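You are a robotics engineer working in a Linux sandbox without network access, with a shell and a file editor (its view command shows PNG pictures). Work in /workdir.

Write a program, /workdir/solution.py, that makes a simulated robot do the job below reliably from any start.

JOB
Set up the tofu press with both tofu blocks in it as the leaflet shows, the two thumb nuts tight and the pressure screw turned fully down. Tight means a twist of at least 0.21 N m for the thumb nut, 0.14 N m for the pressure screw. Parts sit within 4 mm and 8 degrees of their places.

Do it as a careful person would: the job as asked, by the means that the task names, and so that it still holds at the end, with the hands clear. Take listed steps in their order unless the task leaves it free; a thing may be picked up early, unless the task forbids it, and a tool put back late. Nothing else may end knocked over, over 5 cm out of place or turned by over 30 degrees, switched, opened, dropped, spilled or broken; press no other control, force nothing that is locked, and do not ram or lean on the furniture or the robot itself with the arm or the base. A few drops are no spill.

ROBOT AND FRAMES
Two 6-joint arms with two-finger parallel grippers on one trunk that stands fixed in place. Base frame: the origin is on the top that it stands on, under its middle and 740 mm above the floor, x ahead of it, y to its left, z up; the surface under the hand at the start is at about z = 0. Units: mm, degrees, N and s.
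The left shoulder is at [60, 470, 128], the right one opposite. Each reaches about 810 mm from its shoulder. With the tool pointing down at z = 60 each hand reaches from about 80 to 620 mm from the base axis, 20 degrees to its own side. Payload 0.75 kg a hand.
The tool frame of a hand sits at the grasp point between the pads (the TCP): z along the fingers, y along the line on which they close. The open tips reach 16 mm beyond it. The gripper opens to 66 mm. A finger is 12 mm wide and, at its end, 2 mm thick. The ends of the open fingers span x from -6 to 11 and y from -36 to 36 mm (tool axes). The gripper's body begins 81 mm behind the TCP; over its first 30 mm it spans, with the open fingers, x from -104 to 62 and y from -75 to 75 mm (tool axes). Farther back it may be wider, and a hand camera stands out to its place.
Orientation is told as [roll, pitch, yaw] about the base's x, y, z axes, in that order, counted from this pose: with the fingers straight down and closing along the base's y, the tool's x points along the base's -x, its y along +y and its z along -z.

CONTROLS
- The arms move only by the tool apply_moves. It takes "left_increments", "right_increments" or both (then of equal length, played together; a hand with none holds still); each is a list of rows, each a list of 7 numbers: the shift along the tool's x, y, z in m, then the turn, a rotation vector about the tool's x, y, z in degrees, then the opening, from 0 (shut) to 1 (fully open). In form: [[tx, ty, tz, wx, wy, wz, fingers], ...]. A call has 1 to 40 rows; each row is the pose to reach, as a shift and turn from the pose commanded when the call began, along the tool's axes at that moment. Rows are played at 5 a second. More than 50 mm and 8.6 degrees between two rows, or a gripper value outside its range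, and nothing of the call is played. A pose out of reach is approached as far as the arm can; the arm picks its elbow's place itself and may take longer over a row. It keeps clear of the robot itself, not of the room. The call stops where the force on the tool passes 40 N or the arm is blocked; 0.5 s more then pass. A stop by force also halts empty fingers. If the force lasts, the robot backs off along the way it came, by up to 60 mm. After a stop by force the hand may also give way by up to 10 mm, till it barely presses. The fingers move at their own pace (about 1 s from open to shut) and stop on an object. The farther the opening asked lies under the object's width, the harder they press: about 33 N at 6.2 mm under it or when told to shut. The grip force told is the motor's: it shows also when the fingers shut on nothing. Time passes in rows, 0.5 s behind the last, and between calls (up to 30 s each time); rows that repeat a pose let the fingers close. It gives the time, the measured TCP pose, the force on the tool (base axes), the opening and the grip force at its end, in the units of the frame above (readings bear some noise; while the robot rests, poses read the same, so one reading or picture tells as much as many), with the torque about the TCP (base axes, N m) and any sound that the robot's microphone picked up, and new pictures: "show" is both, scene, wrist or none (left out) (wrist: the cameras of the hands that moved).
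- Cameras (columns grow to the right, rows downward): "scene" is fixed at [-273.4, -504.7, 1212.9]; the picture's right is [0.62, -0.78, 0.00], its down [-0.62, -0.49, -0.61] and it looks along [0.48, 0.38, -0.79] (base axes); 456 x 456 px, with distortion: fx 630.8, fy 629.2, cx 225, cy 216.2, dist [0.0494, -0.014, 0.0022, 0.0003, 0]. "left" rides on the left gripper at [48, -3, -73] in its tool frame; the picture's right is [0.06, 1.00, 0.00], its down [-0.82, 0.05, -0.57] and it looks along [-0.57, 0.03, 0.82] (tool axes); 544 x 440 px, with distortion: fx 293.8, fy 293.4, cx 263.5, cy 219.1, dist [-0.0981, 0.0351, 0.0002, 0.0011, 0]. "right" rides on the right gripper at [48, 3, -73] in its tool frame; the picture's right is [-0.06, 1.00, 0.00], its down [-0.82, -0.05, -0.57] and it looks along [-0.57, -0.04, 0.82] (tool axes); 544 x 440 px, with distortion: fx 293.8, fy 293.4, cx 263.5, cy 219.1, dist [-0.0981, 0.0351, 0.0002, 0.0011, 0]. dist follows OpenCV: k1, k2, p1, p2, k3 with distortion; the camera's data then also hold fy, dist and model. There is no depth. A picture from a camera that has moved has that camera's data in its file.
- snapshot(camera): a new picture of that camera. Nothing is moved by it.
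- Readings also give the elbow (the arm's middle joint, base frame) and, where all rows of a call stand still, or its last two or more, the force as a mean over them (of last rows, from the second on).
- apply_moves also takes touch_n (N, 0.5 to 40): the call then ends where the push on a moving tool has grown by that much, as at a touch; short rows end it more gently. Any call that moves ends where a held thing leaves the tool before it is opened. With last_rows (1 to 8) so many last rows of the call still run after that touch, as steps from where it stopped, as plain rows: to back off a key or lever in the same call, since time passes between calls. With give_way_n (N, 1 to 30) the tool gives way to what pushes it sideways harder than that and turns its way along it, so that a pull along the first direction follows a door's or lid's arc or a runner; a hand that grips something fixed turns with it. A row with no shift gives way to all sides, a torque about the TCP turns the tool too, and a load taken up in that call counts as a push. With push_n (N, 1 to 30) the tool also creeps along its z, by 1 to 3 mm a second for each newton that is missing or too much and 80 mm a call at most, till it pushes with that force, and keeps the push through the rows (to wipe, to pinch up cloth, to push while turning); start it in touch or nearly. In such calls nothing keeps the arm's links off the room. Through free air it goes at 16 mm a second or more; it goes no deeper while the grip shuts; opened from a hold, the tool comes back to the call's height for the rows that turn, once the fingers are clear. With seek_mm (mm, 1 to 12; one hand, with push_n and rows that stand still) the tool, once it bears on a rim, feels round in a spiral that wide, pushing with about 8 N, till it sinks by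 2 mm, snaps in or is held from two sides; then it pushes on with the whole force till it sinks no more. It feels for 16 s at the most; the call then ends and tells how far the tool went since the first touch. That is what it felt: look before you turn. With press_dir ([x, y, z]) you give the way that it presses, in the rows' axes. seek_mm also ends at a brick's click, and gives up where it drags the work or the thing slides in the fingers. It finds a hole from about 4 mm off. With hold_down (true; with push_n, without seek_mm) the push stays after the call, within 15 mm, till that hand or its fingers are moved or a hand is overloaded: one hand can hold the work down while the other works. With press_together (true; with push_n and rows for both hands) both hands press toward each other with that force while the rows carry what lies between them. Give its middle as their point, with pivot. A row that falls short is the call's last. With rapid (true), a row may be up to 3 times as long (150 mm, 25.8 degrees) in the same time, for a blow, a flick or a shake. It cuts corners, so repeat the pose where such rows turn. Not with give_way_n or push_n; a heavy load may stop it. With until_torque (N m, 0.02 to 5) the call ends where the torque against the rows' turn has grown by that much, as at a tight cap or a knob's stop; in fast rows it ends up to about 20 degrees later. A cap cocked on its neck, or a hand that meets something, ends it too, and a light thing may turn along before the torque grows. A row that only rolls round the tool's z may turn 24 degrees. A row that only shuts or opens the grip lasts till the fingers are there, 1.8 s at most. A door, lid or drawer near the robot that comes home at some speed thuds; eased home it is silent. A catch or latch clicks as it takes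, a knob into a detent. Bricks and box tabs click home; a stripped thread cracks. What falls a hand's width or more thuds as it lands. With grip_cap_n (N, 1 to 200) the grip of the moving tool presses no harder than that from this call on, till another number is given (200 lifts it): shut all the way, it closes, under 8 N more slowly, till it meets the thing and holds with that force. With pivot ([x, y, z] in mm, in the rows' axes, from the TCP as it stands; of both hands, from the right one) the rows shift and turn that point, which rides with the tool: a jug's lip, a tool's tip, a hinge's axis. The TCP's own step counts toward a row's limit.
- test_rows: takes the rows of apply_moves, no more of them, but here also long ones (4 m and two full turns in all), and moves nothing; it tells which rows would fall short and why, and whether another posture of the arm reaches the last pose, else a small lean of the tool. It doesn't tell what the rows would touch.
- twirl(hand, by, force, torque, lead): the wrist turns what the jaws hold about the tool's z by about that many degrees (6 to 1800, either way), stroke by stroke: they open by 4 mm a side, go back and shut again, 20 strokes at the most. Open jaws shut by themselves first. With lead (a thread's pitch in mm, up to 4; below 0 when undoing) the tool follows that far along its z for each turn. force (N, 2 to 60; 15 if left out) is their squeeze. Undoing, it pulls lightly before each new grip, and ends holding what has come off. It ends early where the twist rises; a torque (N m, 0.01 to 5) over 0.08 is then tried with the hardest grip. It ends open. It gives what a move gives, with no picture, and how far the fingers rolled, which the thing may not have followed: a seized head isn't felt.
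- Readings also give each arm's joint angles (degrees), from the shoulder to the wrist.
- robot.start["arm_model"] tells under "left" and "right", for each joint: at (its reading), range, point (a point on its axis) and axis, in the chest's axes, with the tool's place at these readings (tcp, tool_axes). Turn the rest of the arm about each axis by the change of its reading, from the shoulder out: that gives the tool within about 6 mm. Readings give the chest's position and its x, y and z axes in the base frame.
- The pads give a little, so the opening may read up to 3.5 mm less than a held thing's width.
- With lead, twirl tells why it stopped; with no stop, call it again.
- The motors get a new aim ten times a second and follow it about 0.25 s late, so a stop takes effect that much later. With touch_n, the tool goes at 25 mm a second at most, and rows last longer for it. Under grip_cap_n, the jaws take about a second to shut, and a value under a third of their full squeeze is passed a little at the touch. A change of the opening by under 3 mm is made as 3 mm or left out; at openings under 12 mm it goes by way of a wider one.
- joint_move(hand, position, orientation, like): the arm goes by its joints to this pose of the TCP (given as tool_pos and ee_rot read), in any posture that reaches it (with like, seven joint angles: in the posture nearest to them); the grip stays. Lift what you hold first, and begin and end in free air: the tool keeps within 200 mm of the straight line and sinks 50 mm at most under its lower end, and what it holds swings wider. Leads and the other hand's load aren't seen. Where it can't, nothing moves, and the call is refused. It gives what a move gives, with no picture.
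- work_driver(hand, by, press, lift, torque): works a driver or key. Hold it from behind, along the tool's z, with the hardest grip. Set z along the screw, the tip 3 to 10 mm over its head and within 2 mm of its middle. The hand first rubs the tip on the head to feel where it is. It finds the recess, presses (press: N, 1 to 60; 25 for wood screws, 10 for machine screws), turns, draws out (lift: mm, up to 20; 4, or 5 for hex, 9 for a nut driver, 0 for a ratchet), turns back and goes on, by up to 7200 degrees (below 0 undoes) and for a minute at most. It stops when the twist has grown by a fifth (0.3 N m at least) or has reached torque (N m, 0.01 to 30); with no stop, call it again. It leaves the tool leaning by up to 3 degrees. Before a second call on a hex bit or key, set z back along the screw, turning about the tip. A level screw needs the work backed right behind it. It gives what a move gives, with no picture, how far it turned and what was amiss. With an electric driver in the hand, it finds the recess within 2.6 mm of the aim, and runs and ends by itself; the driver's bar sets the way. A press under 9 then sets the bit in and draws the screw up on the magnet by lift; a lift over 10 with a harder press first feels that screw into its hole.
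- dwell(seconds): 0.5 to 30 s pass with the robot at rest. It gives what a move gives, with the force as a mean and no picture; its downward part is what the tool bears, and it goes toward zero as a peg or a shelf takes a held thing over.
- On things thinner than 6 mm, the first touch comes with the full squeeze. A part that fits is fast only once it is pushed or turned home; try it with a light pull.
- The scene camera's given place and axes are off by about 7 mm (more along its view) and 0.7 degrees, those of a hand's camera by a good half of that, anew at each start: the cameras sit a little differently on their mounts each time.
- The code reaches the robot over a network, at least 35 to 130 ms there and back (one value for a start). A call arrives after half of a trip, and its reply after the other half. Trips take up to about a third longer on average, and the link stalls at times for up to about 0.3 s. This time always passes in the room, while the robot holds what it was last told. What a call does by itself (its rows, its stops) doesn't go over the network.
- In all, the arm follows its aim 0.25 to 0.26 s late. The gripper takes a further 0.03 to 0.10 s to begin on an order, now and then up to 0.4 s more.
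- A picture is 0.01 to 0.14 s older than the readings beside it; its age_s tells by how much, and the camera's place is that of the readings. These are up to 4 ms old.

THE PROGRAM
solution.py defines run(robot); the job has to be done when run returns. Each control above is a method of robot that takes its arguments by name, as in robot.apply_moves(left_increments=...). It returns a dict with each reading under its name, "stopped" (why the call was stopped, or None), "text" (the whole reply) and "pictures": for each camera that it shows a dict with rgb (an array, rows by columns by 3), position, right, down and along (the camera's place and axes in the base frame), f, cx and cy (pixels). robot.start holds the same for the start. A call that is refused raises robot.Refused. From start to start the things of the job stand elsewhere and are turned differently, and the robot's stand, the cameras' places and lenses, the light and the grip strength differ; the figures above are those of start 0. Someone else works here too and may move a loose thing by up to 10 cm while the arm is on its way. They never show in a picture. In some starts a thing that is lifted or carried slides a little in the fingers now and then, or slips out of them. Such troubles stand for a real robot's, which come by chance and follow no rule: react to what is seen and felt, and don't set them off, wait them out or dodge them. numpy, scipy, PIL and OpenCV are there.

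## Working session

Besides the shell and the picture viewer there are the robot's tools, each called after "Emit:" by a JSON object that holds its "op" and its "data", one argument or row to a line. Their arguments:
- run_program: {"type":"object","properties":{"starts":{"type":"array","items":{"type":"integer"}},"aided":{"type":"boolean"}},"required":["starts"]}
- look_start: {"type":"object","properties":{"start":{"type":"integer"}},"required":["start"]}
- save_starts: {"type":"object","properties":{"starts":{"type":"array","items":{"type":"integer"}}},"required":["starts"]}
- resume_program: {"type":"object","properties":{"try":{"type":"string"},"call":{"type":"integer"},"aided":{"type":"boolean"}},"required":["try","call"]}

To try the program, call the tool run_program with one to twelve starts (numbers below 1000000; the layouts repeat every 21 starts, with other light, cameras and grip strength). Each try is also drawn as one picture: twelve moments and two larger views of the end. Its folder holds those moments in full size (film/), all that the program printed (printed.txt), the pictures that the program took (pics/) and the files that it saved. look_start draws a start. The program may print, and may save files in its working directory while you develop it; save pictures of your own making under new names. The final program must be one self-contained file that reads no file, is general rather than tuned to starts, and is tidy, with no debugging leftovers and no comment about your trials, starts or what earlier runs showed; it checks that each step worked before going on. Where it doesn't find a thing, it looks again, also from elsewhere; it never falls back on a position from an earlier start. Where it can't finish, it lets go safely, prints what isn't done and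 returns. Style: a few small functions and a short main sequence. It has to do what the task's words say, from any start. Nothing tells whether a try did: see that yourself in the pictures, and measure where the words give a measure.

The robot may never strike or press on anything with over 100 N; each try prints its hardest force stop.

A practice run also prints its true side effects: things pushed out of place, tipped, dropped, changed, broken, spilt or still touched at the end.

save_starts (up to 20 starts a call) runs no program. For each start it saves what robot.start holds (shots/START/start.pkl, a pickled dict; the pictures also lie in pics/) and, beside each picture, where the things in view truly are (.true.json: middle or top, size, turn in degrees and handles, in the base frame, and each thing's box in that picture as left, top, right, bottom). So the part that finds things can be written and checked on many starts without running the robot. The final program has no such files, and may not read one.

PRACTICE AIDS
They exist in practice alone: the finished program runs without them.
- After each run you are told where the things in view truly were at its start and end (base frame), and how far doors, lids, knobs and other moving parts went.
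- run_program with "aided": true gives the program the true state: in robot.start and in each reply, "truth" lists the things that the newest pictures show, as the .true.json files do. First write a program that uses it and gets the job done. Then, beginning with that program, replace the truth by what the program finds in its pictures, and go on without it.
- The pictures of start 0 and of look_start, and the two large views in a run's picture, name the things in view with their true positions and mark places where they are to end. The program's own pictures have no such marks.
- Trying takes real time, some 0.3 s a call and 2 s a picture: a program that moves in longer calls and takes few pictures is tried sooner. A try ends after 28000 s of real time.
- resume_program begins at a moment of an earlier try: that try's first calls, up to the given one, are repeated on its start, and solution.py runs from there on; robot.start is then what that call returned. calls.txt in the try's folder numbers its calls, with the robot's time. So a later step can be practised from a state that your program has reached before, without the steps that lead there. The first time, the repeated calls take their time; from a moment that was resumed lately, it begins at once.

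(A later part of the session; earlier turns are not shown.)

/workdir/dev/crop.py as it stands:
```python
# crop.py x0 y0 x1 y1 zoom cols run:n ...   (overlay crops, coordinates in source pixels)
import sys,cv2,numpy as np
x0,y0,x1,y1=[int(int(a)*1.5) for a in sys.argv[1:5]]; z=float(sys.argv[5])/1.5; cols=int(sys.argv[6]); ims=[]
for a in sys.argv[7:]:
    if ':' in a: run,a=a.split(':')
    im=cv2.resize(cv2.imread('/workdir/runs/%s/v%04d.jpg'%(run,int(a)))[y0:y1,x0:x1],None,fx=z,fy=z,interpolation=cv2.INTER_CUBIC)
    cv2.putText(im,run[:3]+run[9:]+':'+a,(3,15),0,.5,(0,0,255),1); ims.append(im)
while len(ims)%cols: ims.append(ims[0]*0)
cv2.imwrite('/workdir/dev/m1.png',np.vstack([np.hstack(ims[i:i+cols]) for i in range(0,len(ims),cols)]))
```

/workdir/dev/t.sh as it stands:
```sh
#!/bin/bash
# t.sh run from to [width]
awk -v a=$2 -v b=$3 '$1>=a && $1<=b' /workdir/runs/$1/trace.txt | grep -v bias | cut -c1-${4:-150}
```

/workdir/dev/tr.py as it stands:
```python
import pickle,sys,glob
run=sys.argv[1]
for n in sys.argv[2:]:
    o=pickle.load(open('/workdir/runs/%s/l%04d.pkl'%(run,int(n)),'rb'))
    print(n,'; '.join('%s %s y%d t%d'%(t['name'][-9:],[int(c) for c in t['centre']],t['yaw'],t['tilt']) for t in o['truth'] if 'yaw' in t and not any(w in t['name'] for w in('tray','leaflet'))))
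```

```bash
cd /workdir; dev/t.sh 048_start106 66 135 190
```

```text
66 apply l [224.  379.2  29.7] F [2.1 0.9 5.8] M 0.03 op 2.2 32.6 
67 apply l [223.3 379.9  69.8] F [-0.7 -0.5 -4.8] M 0.01 op 2.2 33.1 
68    obs drip pan True r0.65 s0.72/117 r0.74 s0.81/141 r0.63 s0.86/120 shift [-1.4 -0.6 -0.3 -1.7  3.3 -0.1] at [262.3 397.   43.4]
69 test every row is in reach
70 apply l [217.3  19.1  92.9] F [ 1.  -1.5  1.2] M -0.05 op 2.2 33.1 
71    obs base True r0.47 r0.53 s0.80/59 r0.51 s0.69/61 r0.49 s0.68/54 shift [ 2.1  0.1 -0.  -0.  -0.  -0.1] at [241.8 -16.3  -0.5]
71    obs drip pan True r0.59 s0.73/116 r0.70 s0.72/116 r0.59 s0.83/117 shift [-0.1  0.   0.  -0.1 -0.   0. ] at [242.6 -17.4  67.7]
72 apply l [216.8  20.9  76.4] F [ 1.1 -1.6  0.9] M 0.09 op 2.2 32.4 
73 apply l [216.8  20.6  72.9] F [-0.2 -0.3  1.3] M 0.01 op 2.2 32.3 
74 apply l [216.9  20.5  69.4] F [ 1.3 -0.7  1. ] M 0.01 op 2.2 32.5 
75 apply l [216.9  20.3  65.6] F [ 0.2 -1.   0.9] M -0.03 op 2.2 33.3 
76 apply l [216.4  21.2  60.8] F [-0.2 -1.1  1.3] M -0.08 op 2.2 34.0 
76    glide True [ 0.4 -0.5  0.5] [0.1 0.1 0. ]
76 >> lowered drip pan 15 [-0.4  0.5 14.5] [-0.1  0.1 -0. ]
77    obs base True r0.33 r0.51 s0.74/60 r0.45 r0.44 shift [ 0.2 -0.1 -0.   0.   0.  -0.1] at [242.1 -16.4  -0.5]
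77    obs drip pan True r0.59 s0.70/116 r0.68 s0.72/116 r0.53 s0.77/95 shift [ 0.   0.   0.  -0.  -0.1  0. ] at [241.3 -15.5  35.9]
78 apply l [217.5  20.8  57. ] F [ 0.4 -1.1  1.4] M 0.0 op 2.2 33.5 
79 apply l [217.   19.7  53.9] F [-0.2  0.2  1.2] M 0.04 op 2.2 32.5 
80 apply l [217.2  19.5  51.4] F [ 0.  -0.2  5.2] M -0.03 op 2.2 32.5 
81 apply l [217.1  19.5  51.2] F [ 0.2 -2.7 12.6] M -0.07 op 2.2 32.9 
81    glide False [-0.1  1.1 -2.6] [-0.4  0.6  0.2]
81 >> lowered drip pan 3 [ 0.2 -1.1  5.6] [ 0.4  0.6 -0.2]
82 apply l [217.1  19.4  51.2] F [ 0.1 -3.6 12.6] M 0.11 op 2.2 32.7 
82    glide False [-0.1  1.2 -5.7] [-0.5  0.7  0.1]
83 apply l [217.1  19.4  51.2] F [-0.1 -0.5  5. ] M -0.01 op 2.2 33.0 
84 apply l [217.1  19.4  51.2] F [-0.4 -2.   3.8] M 0.02 op 2.2 32.9 
84 >> lowered drip pan 0.0 [ 0.1 -1.2  5.6] [ 0.4  0.7 -0.1]
85    obs drip pan True r0.63 s0.74/116 r0.68 s0.73/116 r0.65 s0.68/133 r0.74 s0.88/138 shift [ 1.4  0.5  0.2  0.4 -3.7 -0.3] at [243.7 -17.   27. ]
86 apply l [215.   24.2  59.4] F [-0.6  0.  -5.3] M 0.02 op 2.2 32.8 
87 apply l [218.8  20.7  93.7] F [-1.8  0.  -4.9] M 0.03 op 2.2 33.0 
88    obs base True r0.48 r0.56 s0.69/73 r0.55 s0.85/62 shift [ 0.4  0.1  0.  -0.   0.  -0. ] at [242.4 -16.3  -0.5]
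88    obs drip pan True r0.60 s0.77/138 r0.60 s0.87/139 shift [-2.4 -0.3  1.8 -1.   3.8  0.1] at [240.6 -16.1  70. ]
89 apply l [220.5  19.   79.7] F [ 1.  -1.3  1.1] M -0.05 op 2.2 32.9 
90 apply l [219.1  21.3  74.6] F [-0.4  1.8 -0.2] M 0.06 op 2.2 33.1 
91 apply l [219.8  19.4  70.9] F [-0.3 -0.9  0.8] M 0.05 op 2.2 33.1 
92 apply l [218.6  20.6  66. ] F [-0.4  0.7 -0.3] M 0.02 op 2.2 33.3 
93 apply l [218.4  20.3  63. ] F [0.2 0.4 0.7] M 0.02 op 2.2 33.1 
94 apply l [219.7  19.4  59.7] F [-0.1 -1.1  1. ] M -0.04 op 2.2 32.9 
94    glide True [-0.6  1.  -0.1] [-0.3 -0.3 -0.2]
94 >> lowered drip pan 15 [ 0.6 -1.  15.1] [ 0.3 -0.4  0.2]
95    obs base False r0.43 r0.44 r0.39 r0.42 shift [ 0.  0.  0. -0. -0. -0.] at [242.4 -16.3  -0.5]
95    obs drip pan True r0.58 s0.73/114 r0.70 s0.81/113 r0.60 s0.87/110 shift [ 0.2 -1.4  3.4 -5.8 -1.1 -0.7] at [243.4 -18.2  39.5]
96 apply l [219.3  17.7  62.4] F [-1.9  7.6  1.2] M -0.13 op 2.2 33.0 
97 apply l [218.9  18.1  59.2] F [ 1.2 -2.7  4.6] M -0.01 op 2.2 33.1 
98 apply l [219.1  18.6  56.4] F [ 0.8 -1.3  4.5] M 0.02 op 2.6 33.3 
99 apply l [218.8  18.6  53.3] F [ 0.2 -1.8  8.5] M -0.02 op 3.0 32.8 
100 apply l [218.8  18.6  53.3] F [ 0.3 -0.2 13.8] M -0.11 op 3.0 33.2 
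100    glide False [-0.1  0.5 -5. ] [-0.5  0.4  0.1]
100 >> lowered drip pan 3 [ 0.1 -0.5  8. ] [ 0.5  0.4 -0. ]
101 apply l [216.3  22.3  63.9] F [-0.6  0.3 -3.3] M 0.02 op 2.2 33.1 
102 apply l [220.2  18.   91.7] F [-1.  -0.3 -3.7] M -0.02 op 2.2 33.2 
103    obs base True r0.42 r0.43 r0.50 s0.83/47 shift [20.9  0.1 -0.2 -0.1  0.1  0.2] at [263.4 -16.2  -0.7]
103    obs drip pan True r0.58 s0.85/103 r0.55 s0.87/118 shift [ 1.  -0.4 -0.1 -1.8 -2.8 -0.4] at [244.7 -17.1  67.5]
104 apply l [235.   17.3  81.4] F [-5.1  8.7 -1.7] M -0.02 op 2.2 33.3 
105 apply l [235.3  16.8  78. ] F [-8.6  8.6 -0.6] M -0.06 op 2.2 32.7 
106 apply l [235.1  16.4  77. ] F [-7.5 -0.1  3.4] M -0.17 op 2.2 32.9 
107 apply l [235.4  16.1  72.1] F [-8.5 -1.1  4.9] M -0.25 op 2.2 33.0 
108 apply l [235.1  16.6  68.5] F [-9.4  0.6  4.3] M -0.34 op 2.2 33.4 
109 apply l [234.6  17.   64.6] F [-13.7   4.9   5. ] M -0.39 op 2.6 33.2 
110 apply l [238.5  17.4  62.5] F [-12.9   1.4   6.2] M -0.3 op 3.0 33.1 
110    glide True [ 2.   0.5 -0.5] [ 1.3  3.7 -0.1]
110 >> lowered drip pan 15 [-1.7 -0.4 15.5] [-1.4  3.6  0.8]
111    obs base False r0.42 r0.44 r0.35 r0.29 shift [-0.  0.  0.  0.  0.  0.] at [263.4 -16.2  -0.7]
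111    obs drip pan True r0.44 r0.68 s0.71/130 r0.52 s0.78/116 shift [ 0.7  0.1 -1.3 -0.2 -1.5 -0.2] at [264.1 -16.4  35.1]
111 >> drip pan: the drip pan is not seen in the fingers
112 apply l [247.6  18.7 105.1] F [-6.7 -1.3 -5.5] M -0.31 op 3.3 33.3 
113 apply l [277.8  30.8 111. ] F [ 2.4 -3.3 -2. ] M -0.07 op 16.3 0.0 
114 apply l [277.8  30.7 111.3] F [ 1.2 -3.  -1.4] M -0.02 op 16.3 0.0 
115 apply l [313.3  46.4 161.2] F [-4.6  8.6 -4.2] M 0.08 op 16.3 0.0 
116 apply r [ 257.9 -424.1  261.8] F [ 0.5  0.  -1.2] M 0.0 op 65.9 0.1 
117 apply l [246.7  46.6 252.5] F [ 4.4 -8.9  4.2] M 0.08 op 65.9 0.1 
118    obs mold False r0.18 r0.18 r0.18 r0.18 shift [ 0.  0.  0.  0.  0. -0.] at [367.1 417.9   4.1]
118    obs tofu block False r0.18 r0.18 r0.18 r0.18 shift [-0.  0.  0.  0. -0. -0.] at [460.3 343.1   3.9]
118    obs tofu block False r0.18 r0.18 r0.18 r0.18 shift [0. 0. 0. 0. 0. 0.] at [357.4 304.    3.1]
118    search PAN 0.4 [536.1  55.9   6.1]
119 apply l [316.2 342.3 260.6] F [ 3.5 -2.2  2.4] M 0.07 op 65.9 0.1 
120    obs mold True r0.88 s0.96/455 shift [ 0.1  0.2  0.1  0.1 -0.1  0. ] at [366.9 418.    4.2]
120    obs tofu block True r0.88 s0.97/66 shift [ 0.  -0.1  0.  -0.  -0.   0. ] at [460.3 343.1   3.9]
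120    obs tofu block True r0.85 s0.95/66 shift [-0.2  0.  -0.3 -0.  -0.1  0.1] at [357.4 303.9   2.9]
120    search PAN 0.4 [611.7 314.4   4.4]
121 apply l [392.7 319.3 254.9] F [-5.5  2.3 -3.7] M -0.06 op 65.9 0.0 
122    obs mold True r0.76 s0.95/219 shift [-0.   0.1  0.   0.1 -0.  -0. ] at [366.9 417.9   4.2]
122    obs tofu block True r0.84 s0.98/66 shift [-0.  -0.5 -0.4  0.1 -0.   0. ] at [460.7 343.    3.6]
122    obs tofu block True r0.92 s1.00/66 shift [-0.3  0.  -0.7  0.   0.1  0.1] at [357.7 303.6   2.3]
122    search PAN 0.43 [630.2 335.6   3. ]
123 apply l [231.6 349.5 262. ] F [ 2.8 -1.8  3. ] M -0.07 op 65.9 0.0 
124    obs mold True r0.82 s0.93/315 shift [-0.  -0.1  0.   0.   0.  -0. ] at [367.  417.9   4.5]
124    obs tofu block True r0.83 s1.00/32 shift [-0. -0. -0. -0.  0.  0.] at [460.8 343.    3.7]
124    obs tofu block True r0.91 s0.92/66 shift [ 0.1 -0.   0.2  0.   0.   0. ] at [357.8 303.6   2.6]
124    search PAN 0.45 [494.3 372.9   3. ]
125 apply l [319.4 229.1 252.2] F [-3.9  4.2 -3.8] M 0.05 op 65.9 0.1 
126    obs mold True r0.69 s0.97/127 shift [-0.1 -0.1  0.  -0.   0.   0. ] at [367.1 417.8   4.5]
126    obs tofu block True r0.94 s0.97/66 shift [ 0.1  0.2  0.3 -0.  -0.1  0.1] at [460.7 343.    4.1]
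126    obs tofu block True r0.91 s1.00/66 shift [ 0.1 -0.1  0.1  0.   0.1  0. ] at [357.9 303.6   2.7]
126    search PAN 0.48 [617.9 141.6   7.1]
127 apply l [311.  438.9 261.8] F [ 4.  -1.8  3.3] M 0.06 op 65.9 0.0 
128    obs mold True r0.87 s0.89/453 r0.85 s0.90/453 shift [-0.3  0.1 -0.   0.   0.   0.1] at [366.9 417.6   4.3]
128    obs tofu block True r0.91 s0.95/66 shift [-0.1  0.  -0.  -0.  -0.  -0. ] at [460.7 343.    4. ]
128    obs tofu block True r0.90 s0.88/58 r0.90 s0.79/58 shift [ 0.   0.   0.1 -0.1 -0.   0. ] at [357.9 303.3   2.8]
128    search PAN 0.44 [596.2 350.4   2.5]
129 apply l [268.   90.2 249.7] F [-3.6  6.1 -3.1] M 0.04 op 65.9 0.1 
130    obs mold False r0.18 r0.18 r0.18 r0.18 shift [ 0.  0.  0. -0. -0.  0.] at [366.9 417.5   4.3]
130    obs tofu block False r0.18 r0.18 r0.18 r0.18 shift [-0.  0.  0.  0.  0.  0.] at [460.7 343.    4. ]
130    obs tofu block False r0.18 r0.18 r0.18 r0.18 shift [ 0.  0. -0.  0.  0.  0.] at [357.9 303.3   2.8]
130    search PAN 0.39 [ 253.8 -107.9    2.9]
131 apply l [205.3  44.1 249.2] F [-1.7  7.6 -3.2] M 0.04 op 65.9 0.0 
132    obs mold False r0.18 r0.18 r0.18 r0.18 shift [ 0.  0.  0. -0. -0.  0.] at [366.9 417.5   4.3]
132    obs tofu block False r0.18 r0.18 r0.18 r0.18 shift [-0.  0.  0.  0.  0.  0.] at [460.7 343.    4. ]
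132    obs tofu block False r0.18 r0.18 r0.18 r0.18 shift [ 0.  0. -0.  0.  0.  0.] at [357.9 303.3   2.8]
132    search PAN 0.4 [195.5  85.7   2.1]
133 apply l [337.8 113.5 252.5] F [-4.3  6.1 -4. ] M -0.03 op 65.9 0.0 
134    obs mold False r0.18 r0.18 r0.18 r0.18 shift [ 0.  0.  0. -0. -0.  0.] at [366.9 417.5   4.3]
134    obs tofu block False r0.18 r0.18 r0.25 r0.31 shift [-0.  0.  0.  0.  0.  0.] at [460.7 343.    4. ]
134    obs tofu block False r0.18 r0.18 r0.18 r0.18 shift [ 0.  0. -0.  0.  0.  0.] at [357.9 303.3   2.8]
134    search PAN 0.42 [ 282.3 -115.2    6.8]
135 apply l [230.6   5.1 198. ] F [ 2.9 -6.7  2. ] M -0.05 op 65.9 0.1 
```

```bash
cd /workdir; python3 dev/crop.py 0 0 816 660 0.75 3 048_start106:71 048_start106:77 048_start106:85 048_start106:88 048_start106:95 048_start106:103; python3 dev/tr.py 048_start106 60 71 77 85 88 95 103 111; dev/t.sh 048_start106 1 60 170 | grep -E "obs|search|posts|>>"
```

```text
3    search BASE 0.74 [360.   76.3   0.5]
5    search BASE 0.72 [356.   80.1   0.4]
5    obs base True r0.77 s0.93/476 shift [-8.  -5.9  0.1  0.  -0.   3.3] at [346.9  76.2   0.4]
7    obs base True r0.80 s0.94/481 shift [-1.7  0.5 -0.  -0.  -0.  -2.7] at [345.3  77.    0.4]
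9    obs base True r0.82 s0.81/459 r0.82 s0.82/457 shift [-0.3 -0.1  0.  -0.   0.  -0. ] at [344.9  76.9   0.4]
9    posts [255.2  97.3 434.6  56.5]
9    posts [255.2  97.3 434.6  56.5]
11    obs base True r0.75 s0.91/372 shift [-0.7  0.4 -0.  -0.   0.   1. ] at [344.3  77.5   0.4]
11    posts [254.2  96.3 434.3  58.6]
27    search BASE 0.83 [236.8  11.9   0.4]
27    obs base True r0.83 s0.84/565 r0.83 s0.84/564 shift [-0.2 -0.3 -0.   0.  -0.1 -0.1] at [236.7  11.5   0.4]
27    posts [147.4 -10.7 326.   33.7]
27    posts [147.4 -10.7 326.   33.7]
29    obs base True r0.62 s0.90/180 r0.58 s0.91/172 shift [-0.6 -0.3  0.   0.  -0.  -0.1] at [236.2  11.1   0.4]
29    posts [146.9 -10.9 325.5  33.1]
48    search BASE 0.84 [240.  -16.3  -0.5]
48    obs base True r0.84 s0.85/521 r0.84 s0.85/521 shift [-0.3  0.2  0.   0.  -0.   0.2] at [239.8 -16.1  -0.5]
48    posts [147.8 -16.4 331.8 -15.8]
48 >> == step 1 drip pan
50    search PAN 0.83 [263.3 400.1   4.5]
50    search MOLD 0.87 [366.1 417.6   3.4]
50    obs mold True r0.87 s0.96/455 shift [ 0.1 -0.3  0.2  0.4 -0.3  0.3] at [366.4 417.7   3.6]
50    search TOFU 0.92 [459.2 343.5   4.3]
50    obs tofu block True r0.92 s0.95/66 shift [-0.3 -0.5 -0.6 -0.  -0.  -0.2] at [459.8 343.2   3.7]
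50    search TOFU 0.88 [356.7 305.2   3.3]
50    obs tofu block True r0.88 s0.92/66 shift [-1.1  0.7 -0.3 -0.1 -0.1  0.5] at [357.  303.9   3. ]
52    search PAN 0.84 [263.7 399.2   3.4]
52    obs drip pan True r0.84 s0.84/253 r0.84 s0.85/253 shift [-0.1  0.  -0.2  0.1 -0.   0.1] at [263.7 399.2   3.3]
56    obs drip pan True r0.82 s0.78/263 r0.83 s0.78/262 shift [ 0.2 -0.4  0.3  0.1 -0.2 -0.1] at [264.1 399.3   3.6]
56    obs mold False r0.44 r0.43 r0.39 r0.32 shift [ 0.  0.  0.  0.  0. -0.] at [366.7 417.9   4. ]
58    obs drip pan True r0.72 s0.73/213 r0.80 s0.91/213 shift [-0.  -0.   0.2  0.   0.1  0. ] at [264.1 399.3   3.7]
58    obs mold False r0.27 r0.27 r0.22 r0.27 shift [ 0.  0.  0. -0. -0. -0.] at [366.8 417.8   4. ]Traceback (most recent call last):
  File "/workdir/dev/tr.py", line 4, in <module>
    o=pickle.load(open('/workdir/runs/%s/l%04d.pkl'%(run,int(n)),'rb'))
                  ~~~~^^^^^^^^^^^^^^^^^^^^^^^^^^^^^^^^^^^^^^^^^^^^^^^^
FileNotFoundError: [Errno 2] No such file or directory: '/workdir/runs/048_start106/l0060.pkl'
```

View /workdir/dev/m1.png

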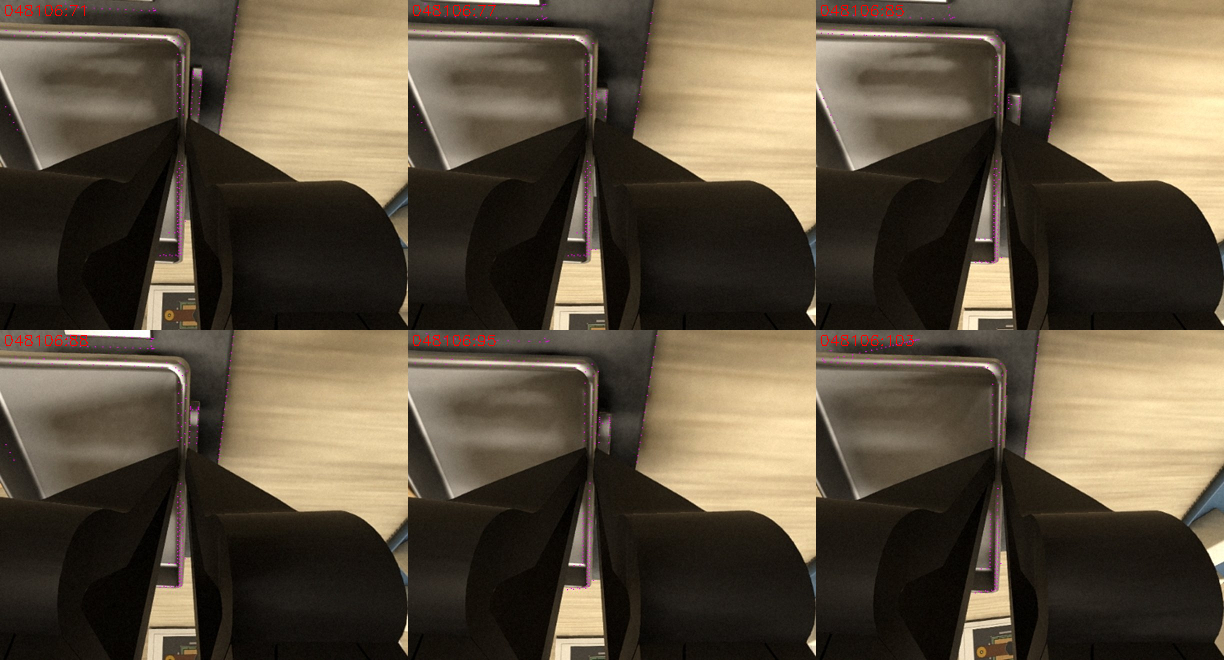

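```bash
cd /workdir; cat src/a_geometry.py src/b_vision.py
```

```text
"""Sets up the tofu press: pan, mold, tofu, plate, bar, washers, nuts, screw.

The wrist cameras match the edges of known shapes; one Kalman filter holds the
poses of the parts together with the errors of the arms. Units: mm, degrees, N.
"""
from collections import namedtuple
from copy import copy
from functools import lru_cache
from itertools import product

import cv2
import numpy as np
from numpy.linalg import inv, norm
from scipy.spatial.transform import Rotation

RANDOM = np.random.default_rng(1)
ORIGIN, UP = np.zeros(3), np.array([0, 0, 1.])


# ---------------------------------------------------------------- geometry

def twist(x=0., y=0., z=0., rx=0., ry=0., rz=0.):
    """The pose with this shift and this rotation vector."""
    pose = np.eye(4)
    pose[:3, :3] = cv2.Rodrigues(np.radians([rx, ry, rz], dtype=float))[0]
    pose[:3, 3] = x, y, z
    return pose


def twists(vectors):
    poses = np.tile(np.eye(4), (len(vectors), 1, 1))
    poses[:, :3, :3] = Rotation.from_rotvec(vectors[:, 3:], degrees=True).as_matrix()
    poses[:, :3, 3] = vectors[:, :3]
    return poses


def between(a, b):
    """Shift and rotation vector that lead from pose a to pose b, in a's axes."""
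    step = inv(a) @ b
    return np.r_[step[:3, 3], Rotation.from_matrix(step[:3, :3]).as_rotvec(degrees=True)]


def apply(pose, points):
    return points @ pose[..., :3, :3].swapaxes(-1, -2) + (
        pose[:3, 3] if pose.ndim == 2 else pose[:, None, :3, 3])


def unit(vectors):
    return vectors / np.maximum(norm(vectors, axis=-1, keepdims=True), 1e-9)


def heading(vector):
    return np.degrees(np.arctan2(vector[1], vector[0]))


def tilt(pose):
    return np.degrees(np.arccos(min(pose[2, 2], 1.)))


def rect(length, width, x=0., y=0.):
    return np.array([[-1, -1], [1, -1], [1, 1], [-1, 1]]) * [length / 2, width / 2] + [x, y]


def ring(diameter, x=0., corners=20):
    angles = np.arange(corners) * 2 * np.pi / corners
    return np.c_[np.cos(angles), np.sin(angles)] * diameter / 2 + [x, 0]


Prism = namedtuple('Prism', 'outline low high shine', defaults=[0])
Rim = namedtuple('Rim', 'outline height shine', defaults=[0])
Sight = namedtuple('Sight', 'points tangents doubts spots colour')


def walls(length, width, thick, low, high):
    ends = [rect(thick, width, x=s * (length - thick) / 2) for s in (1, -1)]
    sides = [rect(length - 2 * thick, thick, y=s * (width - thick) / 2) for s in (1, -1)]
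    return [Prism(outline, low, high) for outline in ends + sides]


def sides_of(outline):
    """Start, end and outward normal of each side of an outline."""
    ahead = np.roll(outline, -1, 0)
    return outline, ahead, unit(np.cross(np.c_[ahead - outline, np.zeros(len(outline))], UP))


class Shape:
    """A body of upright prisms with rims drawn on it.

    Shine is 1 for what looks brighter than its surroundings and -1 for what looks darker.
    Rounding grows the prisms by that radius; blur is how far the seen edges stray.
    """

    def __init__(self, prisms, rims=(), colour=None, rounding=0., blur=.12, outlined=True):
        edges, self.solids = [], []
        for outline, low, high, shine in prisms:
            _, ahead, sides = sides_of(outline)
            self.solids.append(np.r_[np.c_[sides, (sides[:, :2] * outline).sum(1)],
                                     [[0, 0, 1, high], [0, 0, -1, -low]]])
            for a, b, side, last in zip(outline, ahead, sides, np.roll(sides, 1, 0)):
                edges += [([*a, high], [*b, high], side, UP, side, shine),
                          ([*a, low], [*b, low], side, -UP, -UP, min(shine, 0)),
                          ([*a, low], [*a, high], side, last, 0 * UP, min(shine, 0))]
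        plain = len(edges)
        edges += [([*a, height], [*b, height], UP, UP, shine * side, 0)
                  for outline, height, shine in rims for a, b, side in zip(*sides_of(outline))]
        starts, ends, first, second, shades, shines = map(np.array, zip(*edges))
        counts = np.ceil(norm(ends - starts, axis=1) / 4).astype(int)
        edge = np.repeat(np.arange(len(edges)), counts)
        along = np.concatenate([(np.arange(n) + .5) / n for n in counts])
        points = starts[edge] + (ends - starts)[edge] * along[:, None]
        touched = sum((points @ s[:, :3].T - s[:, 3]).max(1) < .05 for s in self.solids)
        keep = (touched < 2) & outlined | (edge >= plain)
        self.points, edge = points[keep], edge[keep]
        self.tangents, self.faces = unit(ends - starts)[edge], (first[edge], second[edge])
        self.shades, self.shines = shades[edge], shines[edge]
        self.creased = ((first * second).sum(1)[edge] < .6) & (not rounding) | (edge >= plain)
        self.radius = norm(self.points[:, :2], axis=1).max()
        outline, _, high, _ = prisms[0]
        spots = np.r_[outline, (outline + np.roll(outline, 1, 0)) / 2][::len(outline) // 4]
        self.spots = np.c_[np.r_[.55 * spots, .8 * spots], np.full(2 * len(spots), high)]
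        self.colour, self.rounding, self.blur = colour, rounding, blur

    def in_shade(self):
        """The same body with nothing assumed about its colour and brightness."""
        twin = copy(self)
        twin.shades, twin.shines, twin.spots = 0 * self.shades, 0 * self.shines, self.spots[:0]
        return twin

    def hides(self, eye, points):
        hidden = np.zeros(len(points), bool)
        for solid in self.solids:
            slope = (points - eye) @ solid[:, :3].T
            cut = solid[:, 3] + .7 * self.rounding - .15 - solid[:, :3] @ eye
            cut = cut / np.where(slope == 0, 1e-9, slope)
            hidden |= (np.where(slope < 0, cut, 0).max(1, initial=0)
                       < np.where(slope >= 0, cut, 1).min(1, initial=1))
        return hidden

    def distance(self, points):
        return np.min([(points @ s[:, :3].T - s[:, 3]).max(1) for s in self.solids], 0) - self.rounding

    def seen_from(self, pose, covers=()):
        """What a camera sees of the body at this pose in it, among other (shape, pose) pairs.

        The tangents run so that the brighter side is the same for all; doubt 1 means either side.
        """
        eye, spots = inv(pose)[:3, 3], self.spots
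        a, b = (((eye - self.points) * face).sum(1) > 0 for face in self.faces)
        across = unit(np.cross(self.points - eye, self.tangents))
        outward = np.sign((across * sum(self.faces)).sum(1))
        darker = np.where(a == b, (across * self.shades).sum(1), outward * self.shines)
        points = self.points + self.rounding * outward[:, None] * across
        index = np.flatnonzero((a != b) | (a & b & self.creased))
        index = index[~self.hides(eye, points[index])]
        for shape, where in covers:
            eye, into = inv(where)[:3, 3], inv(where) @ pose
            index = index[~shape.hides(eye, apply(into, points[index]))]
            spots = spots[~shape.hides(eye, apply(into, spots))]
        tangents = self.tangents * np.where(darker < 0, -1, 1)[:, None]
        return Sight(points[index], tangents[index], np.where(darker, .15, 1)[index], spots, self.colour)


# ---------------------------------------------------------------- the parts

POST, SHOULDER, STUD_TOP, BED = 92., 112.5, 141., 21.6
PAN_FLOOR, MOLD_FLOOR = 4.4, 8.

# A colour is the mean and the spread of log green, log red/green and log blue/green.
BASE = Shape(
    [Prism(rect(230, 130), 3, BED, -1)]
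    + [prism for s in (1, -1) for prism in (
        Prism(ring(15, s * POST), BED, SHOULDER), Prism(ring(8, s * POST, 14), SHOULDER, STUD_TOP - 1.3),
        Prism(rect(69, 4.7, y=s * 45.6), BED, BED + 9, 1),
        Prism(rect(4.7, 43, x=s * 67.6), BED, BED + 9, 1))],
    colour=[[4.84, .01, -.03], [.2, .05, .06]])
PAN = Shape([Prism(rect(123, 79), 0, 2)] + walls(127.5, 83.5, 2, 0, 19.3),
            [Rim(rect(125.7, 81.7), 19.6, 1), Rim(rect(123.2, 79.2), 19.6, -1), Rim(rect(120.5, 76), 3.6, 1)],
            colour=[[5.44, .02, -.04], [.25, .04, .05]], blur=.3, outlined=False)
MOLD = Shape(
    [Prism(rect(105, 61), 0, MOLD_FLOOR)] + walls(114, 70, 4.5, 0, 22) + walls(114, 70, 4.5, 22, 62)[:2]
    + [Prism(rect(length, 4.5, x, s * 32.75), 22, 62)
       for s in (1, -1) for x, length in ((0, 28), (45.25, 14.5), (-45.25, 14.5))],
    [Rim(rect(104.8, 60.8), MOLD_FLOOR, 1)], colour=[[4.94, -.2, -.23], [.3, .07, .1]])
PLATE = Shape([Prism(rect(101, 57.5), .3, 9.6), Prism(ring(25.1), 9.6, 29.6)],
              colour=[[5.22, .17, -.31], [.25, .04, .07]], blur=.25)
BAR = Shape([Prism(rect(216.2, 32), 0, 16.2)],
            [Rim(ring(9.6, POST), 16.2, -1), Rim(ring(9.6, -POST), 16.2, -1), Rim(ring(20.2), 16.4),
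             Rim(ring(13.2), 16.4, -1)], colour=[[4.76, .23, -.28], [.25, .08, .13]])
WASHER = Shape([Prism(ring(24), 0, 4, 1)], [Rim(ring(8.8), 4, -1)],
               colour=[[5.4, .03, -.07], [.25, .04, .06]])
NUT = Shape([Prism(ring(30.3, corners=12), 5, 16), Prism(ring(15), 0, 5)], [Rim(ring(8.8), 16)],
            colour=[[5., .21, -.9], [.35, .11, .35]])
SCREW = Shape([Prism(ring(37.4), -7, 7, -1), Prism(ring(16.3), -14.5, -7, -1), Prism(ring(9.3), -49, -14.5)],
              colour=[[4.03, .09, -.16], [.35, .09, .11]], rounding=.5, blur=.7)
HOLDER = Shape([Prism(rect(44.4, 44.4), 0, 26)], [Rim(ring(14.9), 26, -1)],
               colour=[[4.9, .26, -.58], [.3, .07, .13]], blur=.25)
HAND = Shape([Prism(rect(166, 150, x=-21), -111, -81), Prism(rect(110, 110), -260, -111),
              Prism(rect(40, 44, x=50), -81, -60)])


@lru_cache(None)
def tofu_shape(width):
    return Shape([Prism(rect(43.7, width - 5.3), 2.5, 37.7, 1)],
                 colour=[[5.5, .03, -.1], [.2, .04, .06]], rounding=2.5, blur=.3)


TOFU = tofu_shape(55)

# A way to lie on the bench: the pose, its turns about the vertical, how uncertain it is,
# and, for a dark thing, the diameter of a circle around it that is brighter.
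Rest = namedtuple('Rest', 'pose turns slack halo', defaults=[range(0, 180, 6), (4, 4, 1.5, .3, .3, 5), 0])
RESTS = {
    BASE: [Rest(twist(), slack=(4, 4, .2, .1, .1, 4))],
    WASHER: [Rest(twist(z=13), [0]), Rest(twist(z=3), [0])],
    NUT: [Rest(twist(z=4), range(0, 30, 8))],
    SCREW: [Rest(twist(z=22, ry=lean), range(0, 360, 12), (4, 4, 3.5, 7, 7, 7), 60) for lean in (90, 71)]
    + [Rest(twist(z=54), [0], (4, 4, 2.5, 1, 1, 1), 60)]}


# ---------------------------------------------------------------- pictures

TIP, FINGER_TINT = 16.6, (.09, 0, -.18)
FINGER = np.array([[13.8, 16, -15.4], [7.4, 1.9, 16.6], [7.4, 0, 16.6],
                   [-2.4, -.1, 16.6], [-17.8, 4.2, -25.4]])


class View:
    """One picture of a wrist camera; poses are counted in the camera's axes."""

    def __init__(self, picture):
        self.image = (picture['rgb'].astype(np.float32) / 255) ** 2.2
        self.logs = np.log(cv2.GaussianBlur(picture['rgb'].astype(np.float32), (0, 0), .8) + 12)
        self.focal = np.array([picture['f'], picture.get('fy', picture['f'])])
        self.centre = np.array([picture['cx'], picture['cy']])
        self.lens = picture['dist']
        self.free = np.pad(np.ones(np.subtract(self.image.shape[:2], 8), np.uint8), 4)
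        self.maps = {}

    def pixels(self, points):
        depth = np.maximum(points[..., 2], 1e-3)
        x, y = points[..., 0] / depth, points[..., 1] / depth
        r = np.minimum(x * x + y * y, 4)
        k1, k2, p1, p2, k3 = self.lens
        scale = 1 + r * (k1 + r * (k2 + r * k3)) + 2 * (p1 * y + p2 * x)
        return np.stack([x * scale + p2 * r, y * scale + p1 * r], -1) * self.focal + self.centre

    def cells(self, points):
        pixels = np.clip(self.pixels(points) + .5, 0, np.subtract(self.free.shape[::-1], 1))
        return pixels[..., 1].astype(int), pixels[..., 0].astype(int)

    def mask_fingers(self, mount, opening):
        corners = np.r_[[FINGER[0] + [0, 70, 0]], FINGER, [1.6 * FINGER[4] - .6 * FINGER[3]]]
        outline = np.concatenate([np.linspace(a, b, 6) for a, b in zip(corners, corners[1:])])
        for side in (1, -1):
            pixels = self.pixels(apply(inv(mount), (outline + [0, opening / 2, 0]) * [1, side, 1]))
            pixels = np.r_[pixels, [[pixels[-1, 0], 2000], [pixels[0, 0], 2000]]].astype(np.int32)
            cv2.fillPoly(self.free, [pixels], 0)
            cv2.polylines(self.free, [pixels], True, 0, 7)

    def balance_colour(self):
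        """Takes out the cast that the masked fingers show."""
        red, green, blue = np.median(self.logs[self.free == 0], 0)
        self.logs -= np.clip(.8 * (np.array([red, green, blue]) - green - FINGER_TINT), -.1, .1)

    def edges_within(self, reach):
        if reach not in self.maps:
            disc = cv2.getStructuringElement(cv2.MORPH_ELLIPSE, (2 * reach + 1,) * 2)
            self.maps[reach] = np.array([cv2.dilate(one, disc) for one in self.edges_within(0)]) if reach else self.edges()
        return self.maps[reach]

    def edges(self):
        """For sixteen directions, how surely such an edge runs through each pixel."""
        mean = self.logs.mean(2, keepdims=True)
        vivid = mean + 2.5 * (self.logs - mean)
        gx, gy = (cv2.Sobel(vivid, -1, *order, scale=1 / 8) for order in ((1, 0), (0, 1)))
        ways = 1j * gx - gy
        doubled, rising = (ways ** 2).mean(2), ways.mean(2)
        sure = self.free / (abs(doubled) + .025 ** 2) / (abs(doubled) + 1e-9)
        turns = np.exp(-1j * np.pi / 8 * np.arange(16)).astype(np.complex64)
        return np.uint8([255 * sure * np.maximum((doubled * turn ** 2).real, 0) ** 2
                         * ((rising * turn).real > 0) for turn in turns])

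    def brightness(self, points):
        return np.median(self.logs[..., 1][self.cells(points)], 1)

    def likeness(self, colour, points, unseen=0.):
        """How well the picture has this colour at each row of points, 0 to 1."""
        cells = self.cells(points)
        red, green, blue = np.moveaxis(self.logs[cells], -1, 0)
        off = (np.stack([green, red - green, blue - green], -1) - colour[0]) / colour[1]
        free = self.free[cells]
        return ((free / (1 + (off ** 2).sum(-1) / 6)).sum(1) + .75 * unseen) / (free.sum(1) + .75)

    def rate(self, sight, poses, reach, samples=150):
        """How well edges and colour fit the sight at each of these poses, 0 to 1."""
        thinned = slice(None, None, len(sight.points) // samples + 1)
        points = apply(poses, sight.points[thinned])
        ahead = sight.tangents[thinned] @ poses[:, :3, :3].swapaxes(1, 2)
        way = ahead[..., :2] * points[..., 2:] - points[..., :2] * ahead[..., 2:]
        bins = np.rint(np.arctan2(way[..., 1], way[..., 0]) * 8 / np.pi).astype(int)
        cells, maps = self.cells(points), self.edges_within(reach)
        edges = np.maximum(maps[(bins % 16, *cells)], maps[((bins + 8) % 16, *cells)] * sight.doubts[thinned])
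        free = self.free[cells]
        count = .85 * free.sum(1) + .15 * free.shape[1] + 1
        return .7 * (edges * free).sum(1) / 255 / count + .3 * self.likeness(sight.colour, apply(poses, sight.spots), .6)

    def polish(self, shape, pose, spread, covers=()):
        """The best rating and pose near this pose; spread is a covariance of the search."""
        root = np.linalg.cholesky(spread + 1e-6 * np.eye(6)).T
        scale, best = self.focal[0] / norm(pose[:3, 3]), np.zeros(6)
        blur = np.sqrt(np.trace(spread[:3, :3])) * scale / 3
        for width in (1, .5, .25, .15, .08):
            steps = best + RANDOM.normal(size=(300, 6)) * width * (np.arange(300) > 0)[:, None]
            sight = shape.seen_from(pose @ twist(*best @ root), covers)
            ratings = self.rate(sight, pose @ twists(steps @ root), int(min(blur * width, 6)))
            best = steps[(ratings - .003 * (steps ** 2).sum(1)).argmax()]
        pose = pose @ twist(*best @ root)
        return self.rate(shape.seen_from(pose, covers), pose[None], 1 + int(1.6 * shape.blur * scale))[0], pose

    def edge_offsets(self, pixels, normals, doubts, reach):
        """Distance along each normal to the nearest clear edge, and that edge's contrast."""
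        steps = np.arange(-reach - 1, reach + 1.01, .5)
        line = pixels[:, None] + steps[:, None] * normals[:, None]
        profile = sum(cv2.remap(self.image, np.float32(line + k * normals[:, None, ::-1] * [1, -1]),
                                None, cv2.INTER_CUBIC, borderMode=cv2.BORDER_REPLICATE)
                      for k in (-1, 0, 1))
        change = profile[:, 2:] - profile[:, :-2]
        slope = norm(change, axis=2) * np.where(change.sum(2) > 0, 1, doubts[:, None] ** 2)
        before, peak, after, steps = slope[:, :-2], slope[:, 1:-1], slope[:, 2:], steps[2:-2]
        contrast = peak / (norm(profile[:, 2:-2], axis=2) + .1) * ((peak >= before) & (peak > after))
        best = (np.sqrt(contrast) * np.exp(-(steps / reach) ** 2)).argmax(1)
        before, peak, after, contrast = (a[np.arange(len(best)), best]
                                         for a in (before, peak, after, contrast))
        fine = (before - after) / np.minimum(before - 2 * peak + after, -1e-9)
        return steps[best] + np.clip(fine, -1, 1) / 4, contrast

    def fit(self, edges, blur, pose, expected, spread, reaches=(4, 3, 3, 3)):
        """Draws edges (points, tangents, doubts) onto those of the picture, starting at pose.

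        Gives the pose, the edges' information matrix and gradient there, and the share that fits.
        """
        (points, tangents, doubts), stiffness = edges, inv(spread)
        noise = np.hypot(.3, blur * self.focal[0] / apply(pose, points)[:, 2])
        for reach in reaches:
            pixels = self.pixels(apply(pose, points))
            normals = unit(self.pixels(apply(pose, points + .1 * tangents)) - pixels)[:, ::-1] * [1, -1]
            offsets, contrast = self.edge_offsets(pixels, normals, doubts, reach)
            moved = self.pixels(apply(pose @ twists(.01 * np.eye(6)), points))
            slopes = ((moved - pixels) * normals).sum(-1).T / .01
            clear = np.minimum(contrast / .08, 1) ** 2
            step, pull = np.zeros(6), stiffness @ between(pose, expected)
            for width in np.linspace(reach / 2, 0, 5):
                weights = clear / (1 + ((offsets - slopes @ step) / (noise + width)) ** 2)
                weighted = slopes.T * weights / noise ** 2 / (1 + weights.sum() / 20)
                step = np.linalg.solve(weighted @ slopes + stiffness, weighted @ offsets + pull)
            pose, offsets = pose @ twist(*step), offsets - slopes @ step
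        return pose, weighted @ slopes, weighted @ offsets, np.mean(clear * (abs(offsets) < noise + .7))

    def find_mount(self, given, opening):
        """The camera's true place on the hand, from the outline of the open fingers."""
        pieces = [(np.linspace(.92 * FINGER[a] + .08 * FINGER[b], FINGER[b], 10), FINGER[b] - FINGER[a])
                  for a, b in ((1, 0), (3, 4))]
        pieces.append((np.linspace(FINGER[2], FINGER[3], 7)[1:-1], FINGER[3] - FINGER[2]))
        points = np.concatenate([line for line, _ in pieces]) + [0, opening / 2, 0]
        tangents = unit(np.concatenate([0 * line + way for line, way in pieces]))
        points, tangents = (np.r_[a, a * [1, -1, 1]] for a in (points, tangents))
        shifts = np.array(list(product(range(-10, 11), range(-10, 11), range(-20, 21, 2))))
        placed = apply(inv(given), points) + shifts[:, None]
        outward = np.cross(placed.mean(0), tangents @ given[:3, :3])
        outward *= np.repeat([1, -1, -1, -1, 1, 1], [10, 10, 5] * 2)[:, None]
        inner, outer = (self.logs.mean(2)[self.cells(placed + s * .8 * unit(outward))] for s in (-1, 1))
        best = shifts[abs(np.clip(outer - inner, -.5, .5).sum(1)).argmax()]
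        spread = np.diag(np.repeat([5., .2], 3) ** 2)
        edges = points, tangents, np.ones(len(points))
        return inv(self.fit(edges, .05, twist(*best) @ inv(given), inv(given), spread, (6, 3, 2))[0])


# ---------------------------------------------------------------- what is known

HELD, LYING = (2.5, .5, 2.5, 2, 4, 2), (4, 4, 1.5, .3, .3, 5)
Match = namedtuple('Match', 'share rating points fit')


class Belief:
    """A Kalman filter over the small errors of the arms and of the parts' poses."""

    def __init__(self):
        self.mean, self.spread, self.parts = np.zeros(0), np.zeros((0, 0)), []

    def add(self, sigmas):
        index = len(self.mean) + np.arange(len(sigmas))
        self.mean, self.spread = np.pad(self.mean, (0, len(index))), np.pad(self.spread, (0, len(index)))
        self.forget(index, sigmas)
        return index

    def forget(self, index, sigmas, keep=0.):
        self.mean[index] *= keep
        self.spread[index] *= keep
        self.spread[:, index] *= keep
        self.spread[index, index] += (1 - keep ** 2) * np.square(sigmas)

    def slopes(self, function, mean, index):
        """A pose as a function of the errors, and its Jacobian."""
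        pose, jacobian = function(mean), np.zeros((6, len(mean)))
        for k in index:
            jacobian[:, k] = between(pose, function(mean + .01 * (np.arange(len(mean)) == k))) / .01
        return pose, jacobian

    def update(self, function, index, measured, information, gradient):
        mean = self.mean
        for _ in range(3):
            pose, jacobian = self.slopes(function, mean, index)
            gain = self.spread @ jacobian.T @ inv(np.eye(6) + information @ jacobian @ self.spread @ jacobian.T)
            off = between(measured, pose) + jacobian @ (self.mean - mean)
            mean = self.mean + gain @ (gradient - information @ off)
        spread = self.spread - gain @ information @ jacobian @ self.spread
        self.mean, self.spread = mean, (spread + spread.T) / 2


class Part:
    """A thing of the job: lying somewhere, held by an arm, or set on another part."""

    def __init__(self, belief, name, shape):
        self.belief, self.name, self.shape = belief, name, shape
        self.index, self.anchor, self.carrier = belief.add(np.ones(6)), None, None
        self.lost_at, self.taken_with, self.missed_with = None, None, []
        belief.parts.append(self)

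    def put(self, anchor, sigmas=None, carrier=None, slack=None):
        """Takes anchor as the pose on the carrier; slack is how it may shift there by mishap."""
        self.anchor, self.carrier, held = anchor, carrier, isinstance(carrier, Arm)
        self.pivot = twist(z=TIP - 4) if held else twist(*anchor[:3, 3])
        self.slack = np.array(slack or (HELD if held else LYING), float)
        self.belief.forget(self.index, self.slack if sigmas is None else sigmas)

    @property
    def known(self):
        return self.anchor is not None and (not isinstance(self.carrier, Part) or self.carrier.known)

    def lose(self):
        self.lost_at, self.anchor, self.carrier = self.pose(), None, None

    def loosen(self, share):
        self.belief.spread[self.index, self.index] += (share * self.slack) ** 2

    def indices(self):
        return np.r_[self.index, self.carrier.indices()] if isinstance(self.carrier, Part) else self.index

    def local(self, mean=None):
        errors = (self.belief.mean if mean is None else mean)[self.index]
        return self.pivot @ twist(*errors) @ inv(self.pivot) @ self.anchor

    def pose(self, mean=None):
        return self.carrier.pose(mean) @ self.local(mean) if self.carrier else self.local(mean)

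    def look(self):
        squeezed = self.shape is TOFU and isinstance(self.carrier, Arm)
        return tofu_shape(round(self.carrier.opening)) if squeezed else self.shape


def observe(arm, view, part):
    """Corrects the belief by the part's edges; false if the part isn't about where it was."""
    belief, index = arm.belief, np.r_[arm.index, part.indices()]
    covers = [(other.look(), inv(arm.camera()) @ other.pose()) for other in belief.parts
              if other.known and other is not part]

    def relative(mean):
        return inv(arm.camera(mean)) @ part.pose(mean)

    def match_as(shape, spread):
        rating, pose = view.polish(shape, expected, 2 * spread, covers)
        sight = shape.seen_from(pose, covers)
        shown = view.free[view.cells(apply(pose, sight.points))] > 0
        if shown.sum() < 10 or rating < .48:
            return Match(0, rating, shown.sum(), None)
        *fit, share = view.fit([values[shown] for values in sight[:3]], shape.blur, pose, expected, spread)
        return Match(share, rating, shown.sum(), fit)

    def match(spread):
        lit = match_as(part.look(), spread)
        shaded = match_as(part.look().in_shade(), spread) if lit.share < .75 else lit
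        return shaded if shaded.share > max(lit.share + .1, .65) else lit

    expected, jacobian = belief.slopes(relative, belief.mean, index)
    spread = jacobian @ belief.spread @ jacobian.T + 1e-4 * np.eye(6)
    slack = 4 * jacobian[:, part.index] * part.slack ** 2 @ jacobian[:, part.index].T
    best = match(spread)
    if best.share < .9:
        moved = match(spread + slack)
        if moved.share > .6 and moved.share + moved.rating > best.share + best.rating + .1 + 4 / moved.points:
            best = moved
            part.loosen(2)
    if best.share > .5:
        belief.update(relative, index, *best.fit)
    return best.share > .5


def search(arm, view, shape, rest, middle, allowed):
    """The best rating and pose of a shape that rests in this way around middle, where allowed."""
    into, step = inv(arm.camera()), max(2.5, shape.radius / 9)
    grid = np.array(list(product(np.arange(-260, 260, step), repeat=2))) + middle
    near = into @ twists(np.c_[grid, np.zeros((len(grid), 4))]) @ rest.pose
    spots, halo = apply(near, shape.spots), near[:, None, :3, 3] + np.pad(ring(rest.halo), ((0, 0), (0, 1)))
    stands_out = not rest.halo or view.brightness(halo) > view.brightness(spots) + .4
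    grid = grid[allowed(grid) & stands_out & (view.likeness(shape.colour, spots) > .17)]
    reach = int(step * view.focal[0] / norm(apply(into, np.r_[middle, 0])) * .6 + .5)
    seeds = []
    for turn in rest.turns:
        poses = np.tile(twist(rz=turn) @ rest.pose, (len(grid), 1, 1))
        poses[:, :2, 3] += grid
        poses = into @ poses
        poses = poses[view.likeness(shape.colour, apply(poses, shape.spots)) > .25]
        if len(poses):
            ratings = np.concatenate([view.rate(shape.seen_from(some[len(some) // 2]), some, min(reach, 8), 60)
                                      for some in np.array_split(poses, len(poses) // 1500 + 1)])
            seeds += [(ratings[k], poses[k]) for k in np.argsort(-ratings)[:200 // len(rest.turns)]]
    picks = []
    for _, pose in sorted(seeds, key=lambda seed: -seed[0]):
        if all(norm(between(pose, other)) > 4 * step for other in picks) and len(picks) < 8:
            picks.append(pose)
    spread = np.diag(np.square(rest.slack)) * (step / 5) ** 2
    rating, pose = max((view.polish(shape, pose, spread) for pose in picks),
                       key=lambda found: found[0], default=(0, np.eye(4)))
    return rating, inv(into) @ pose, rest.slack
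```

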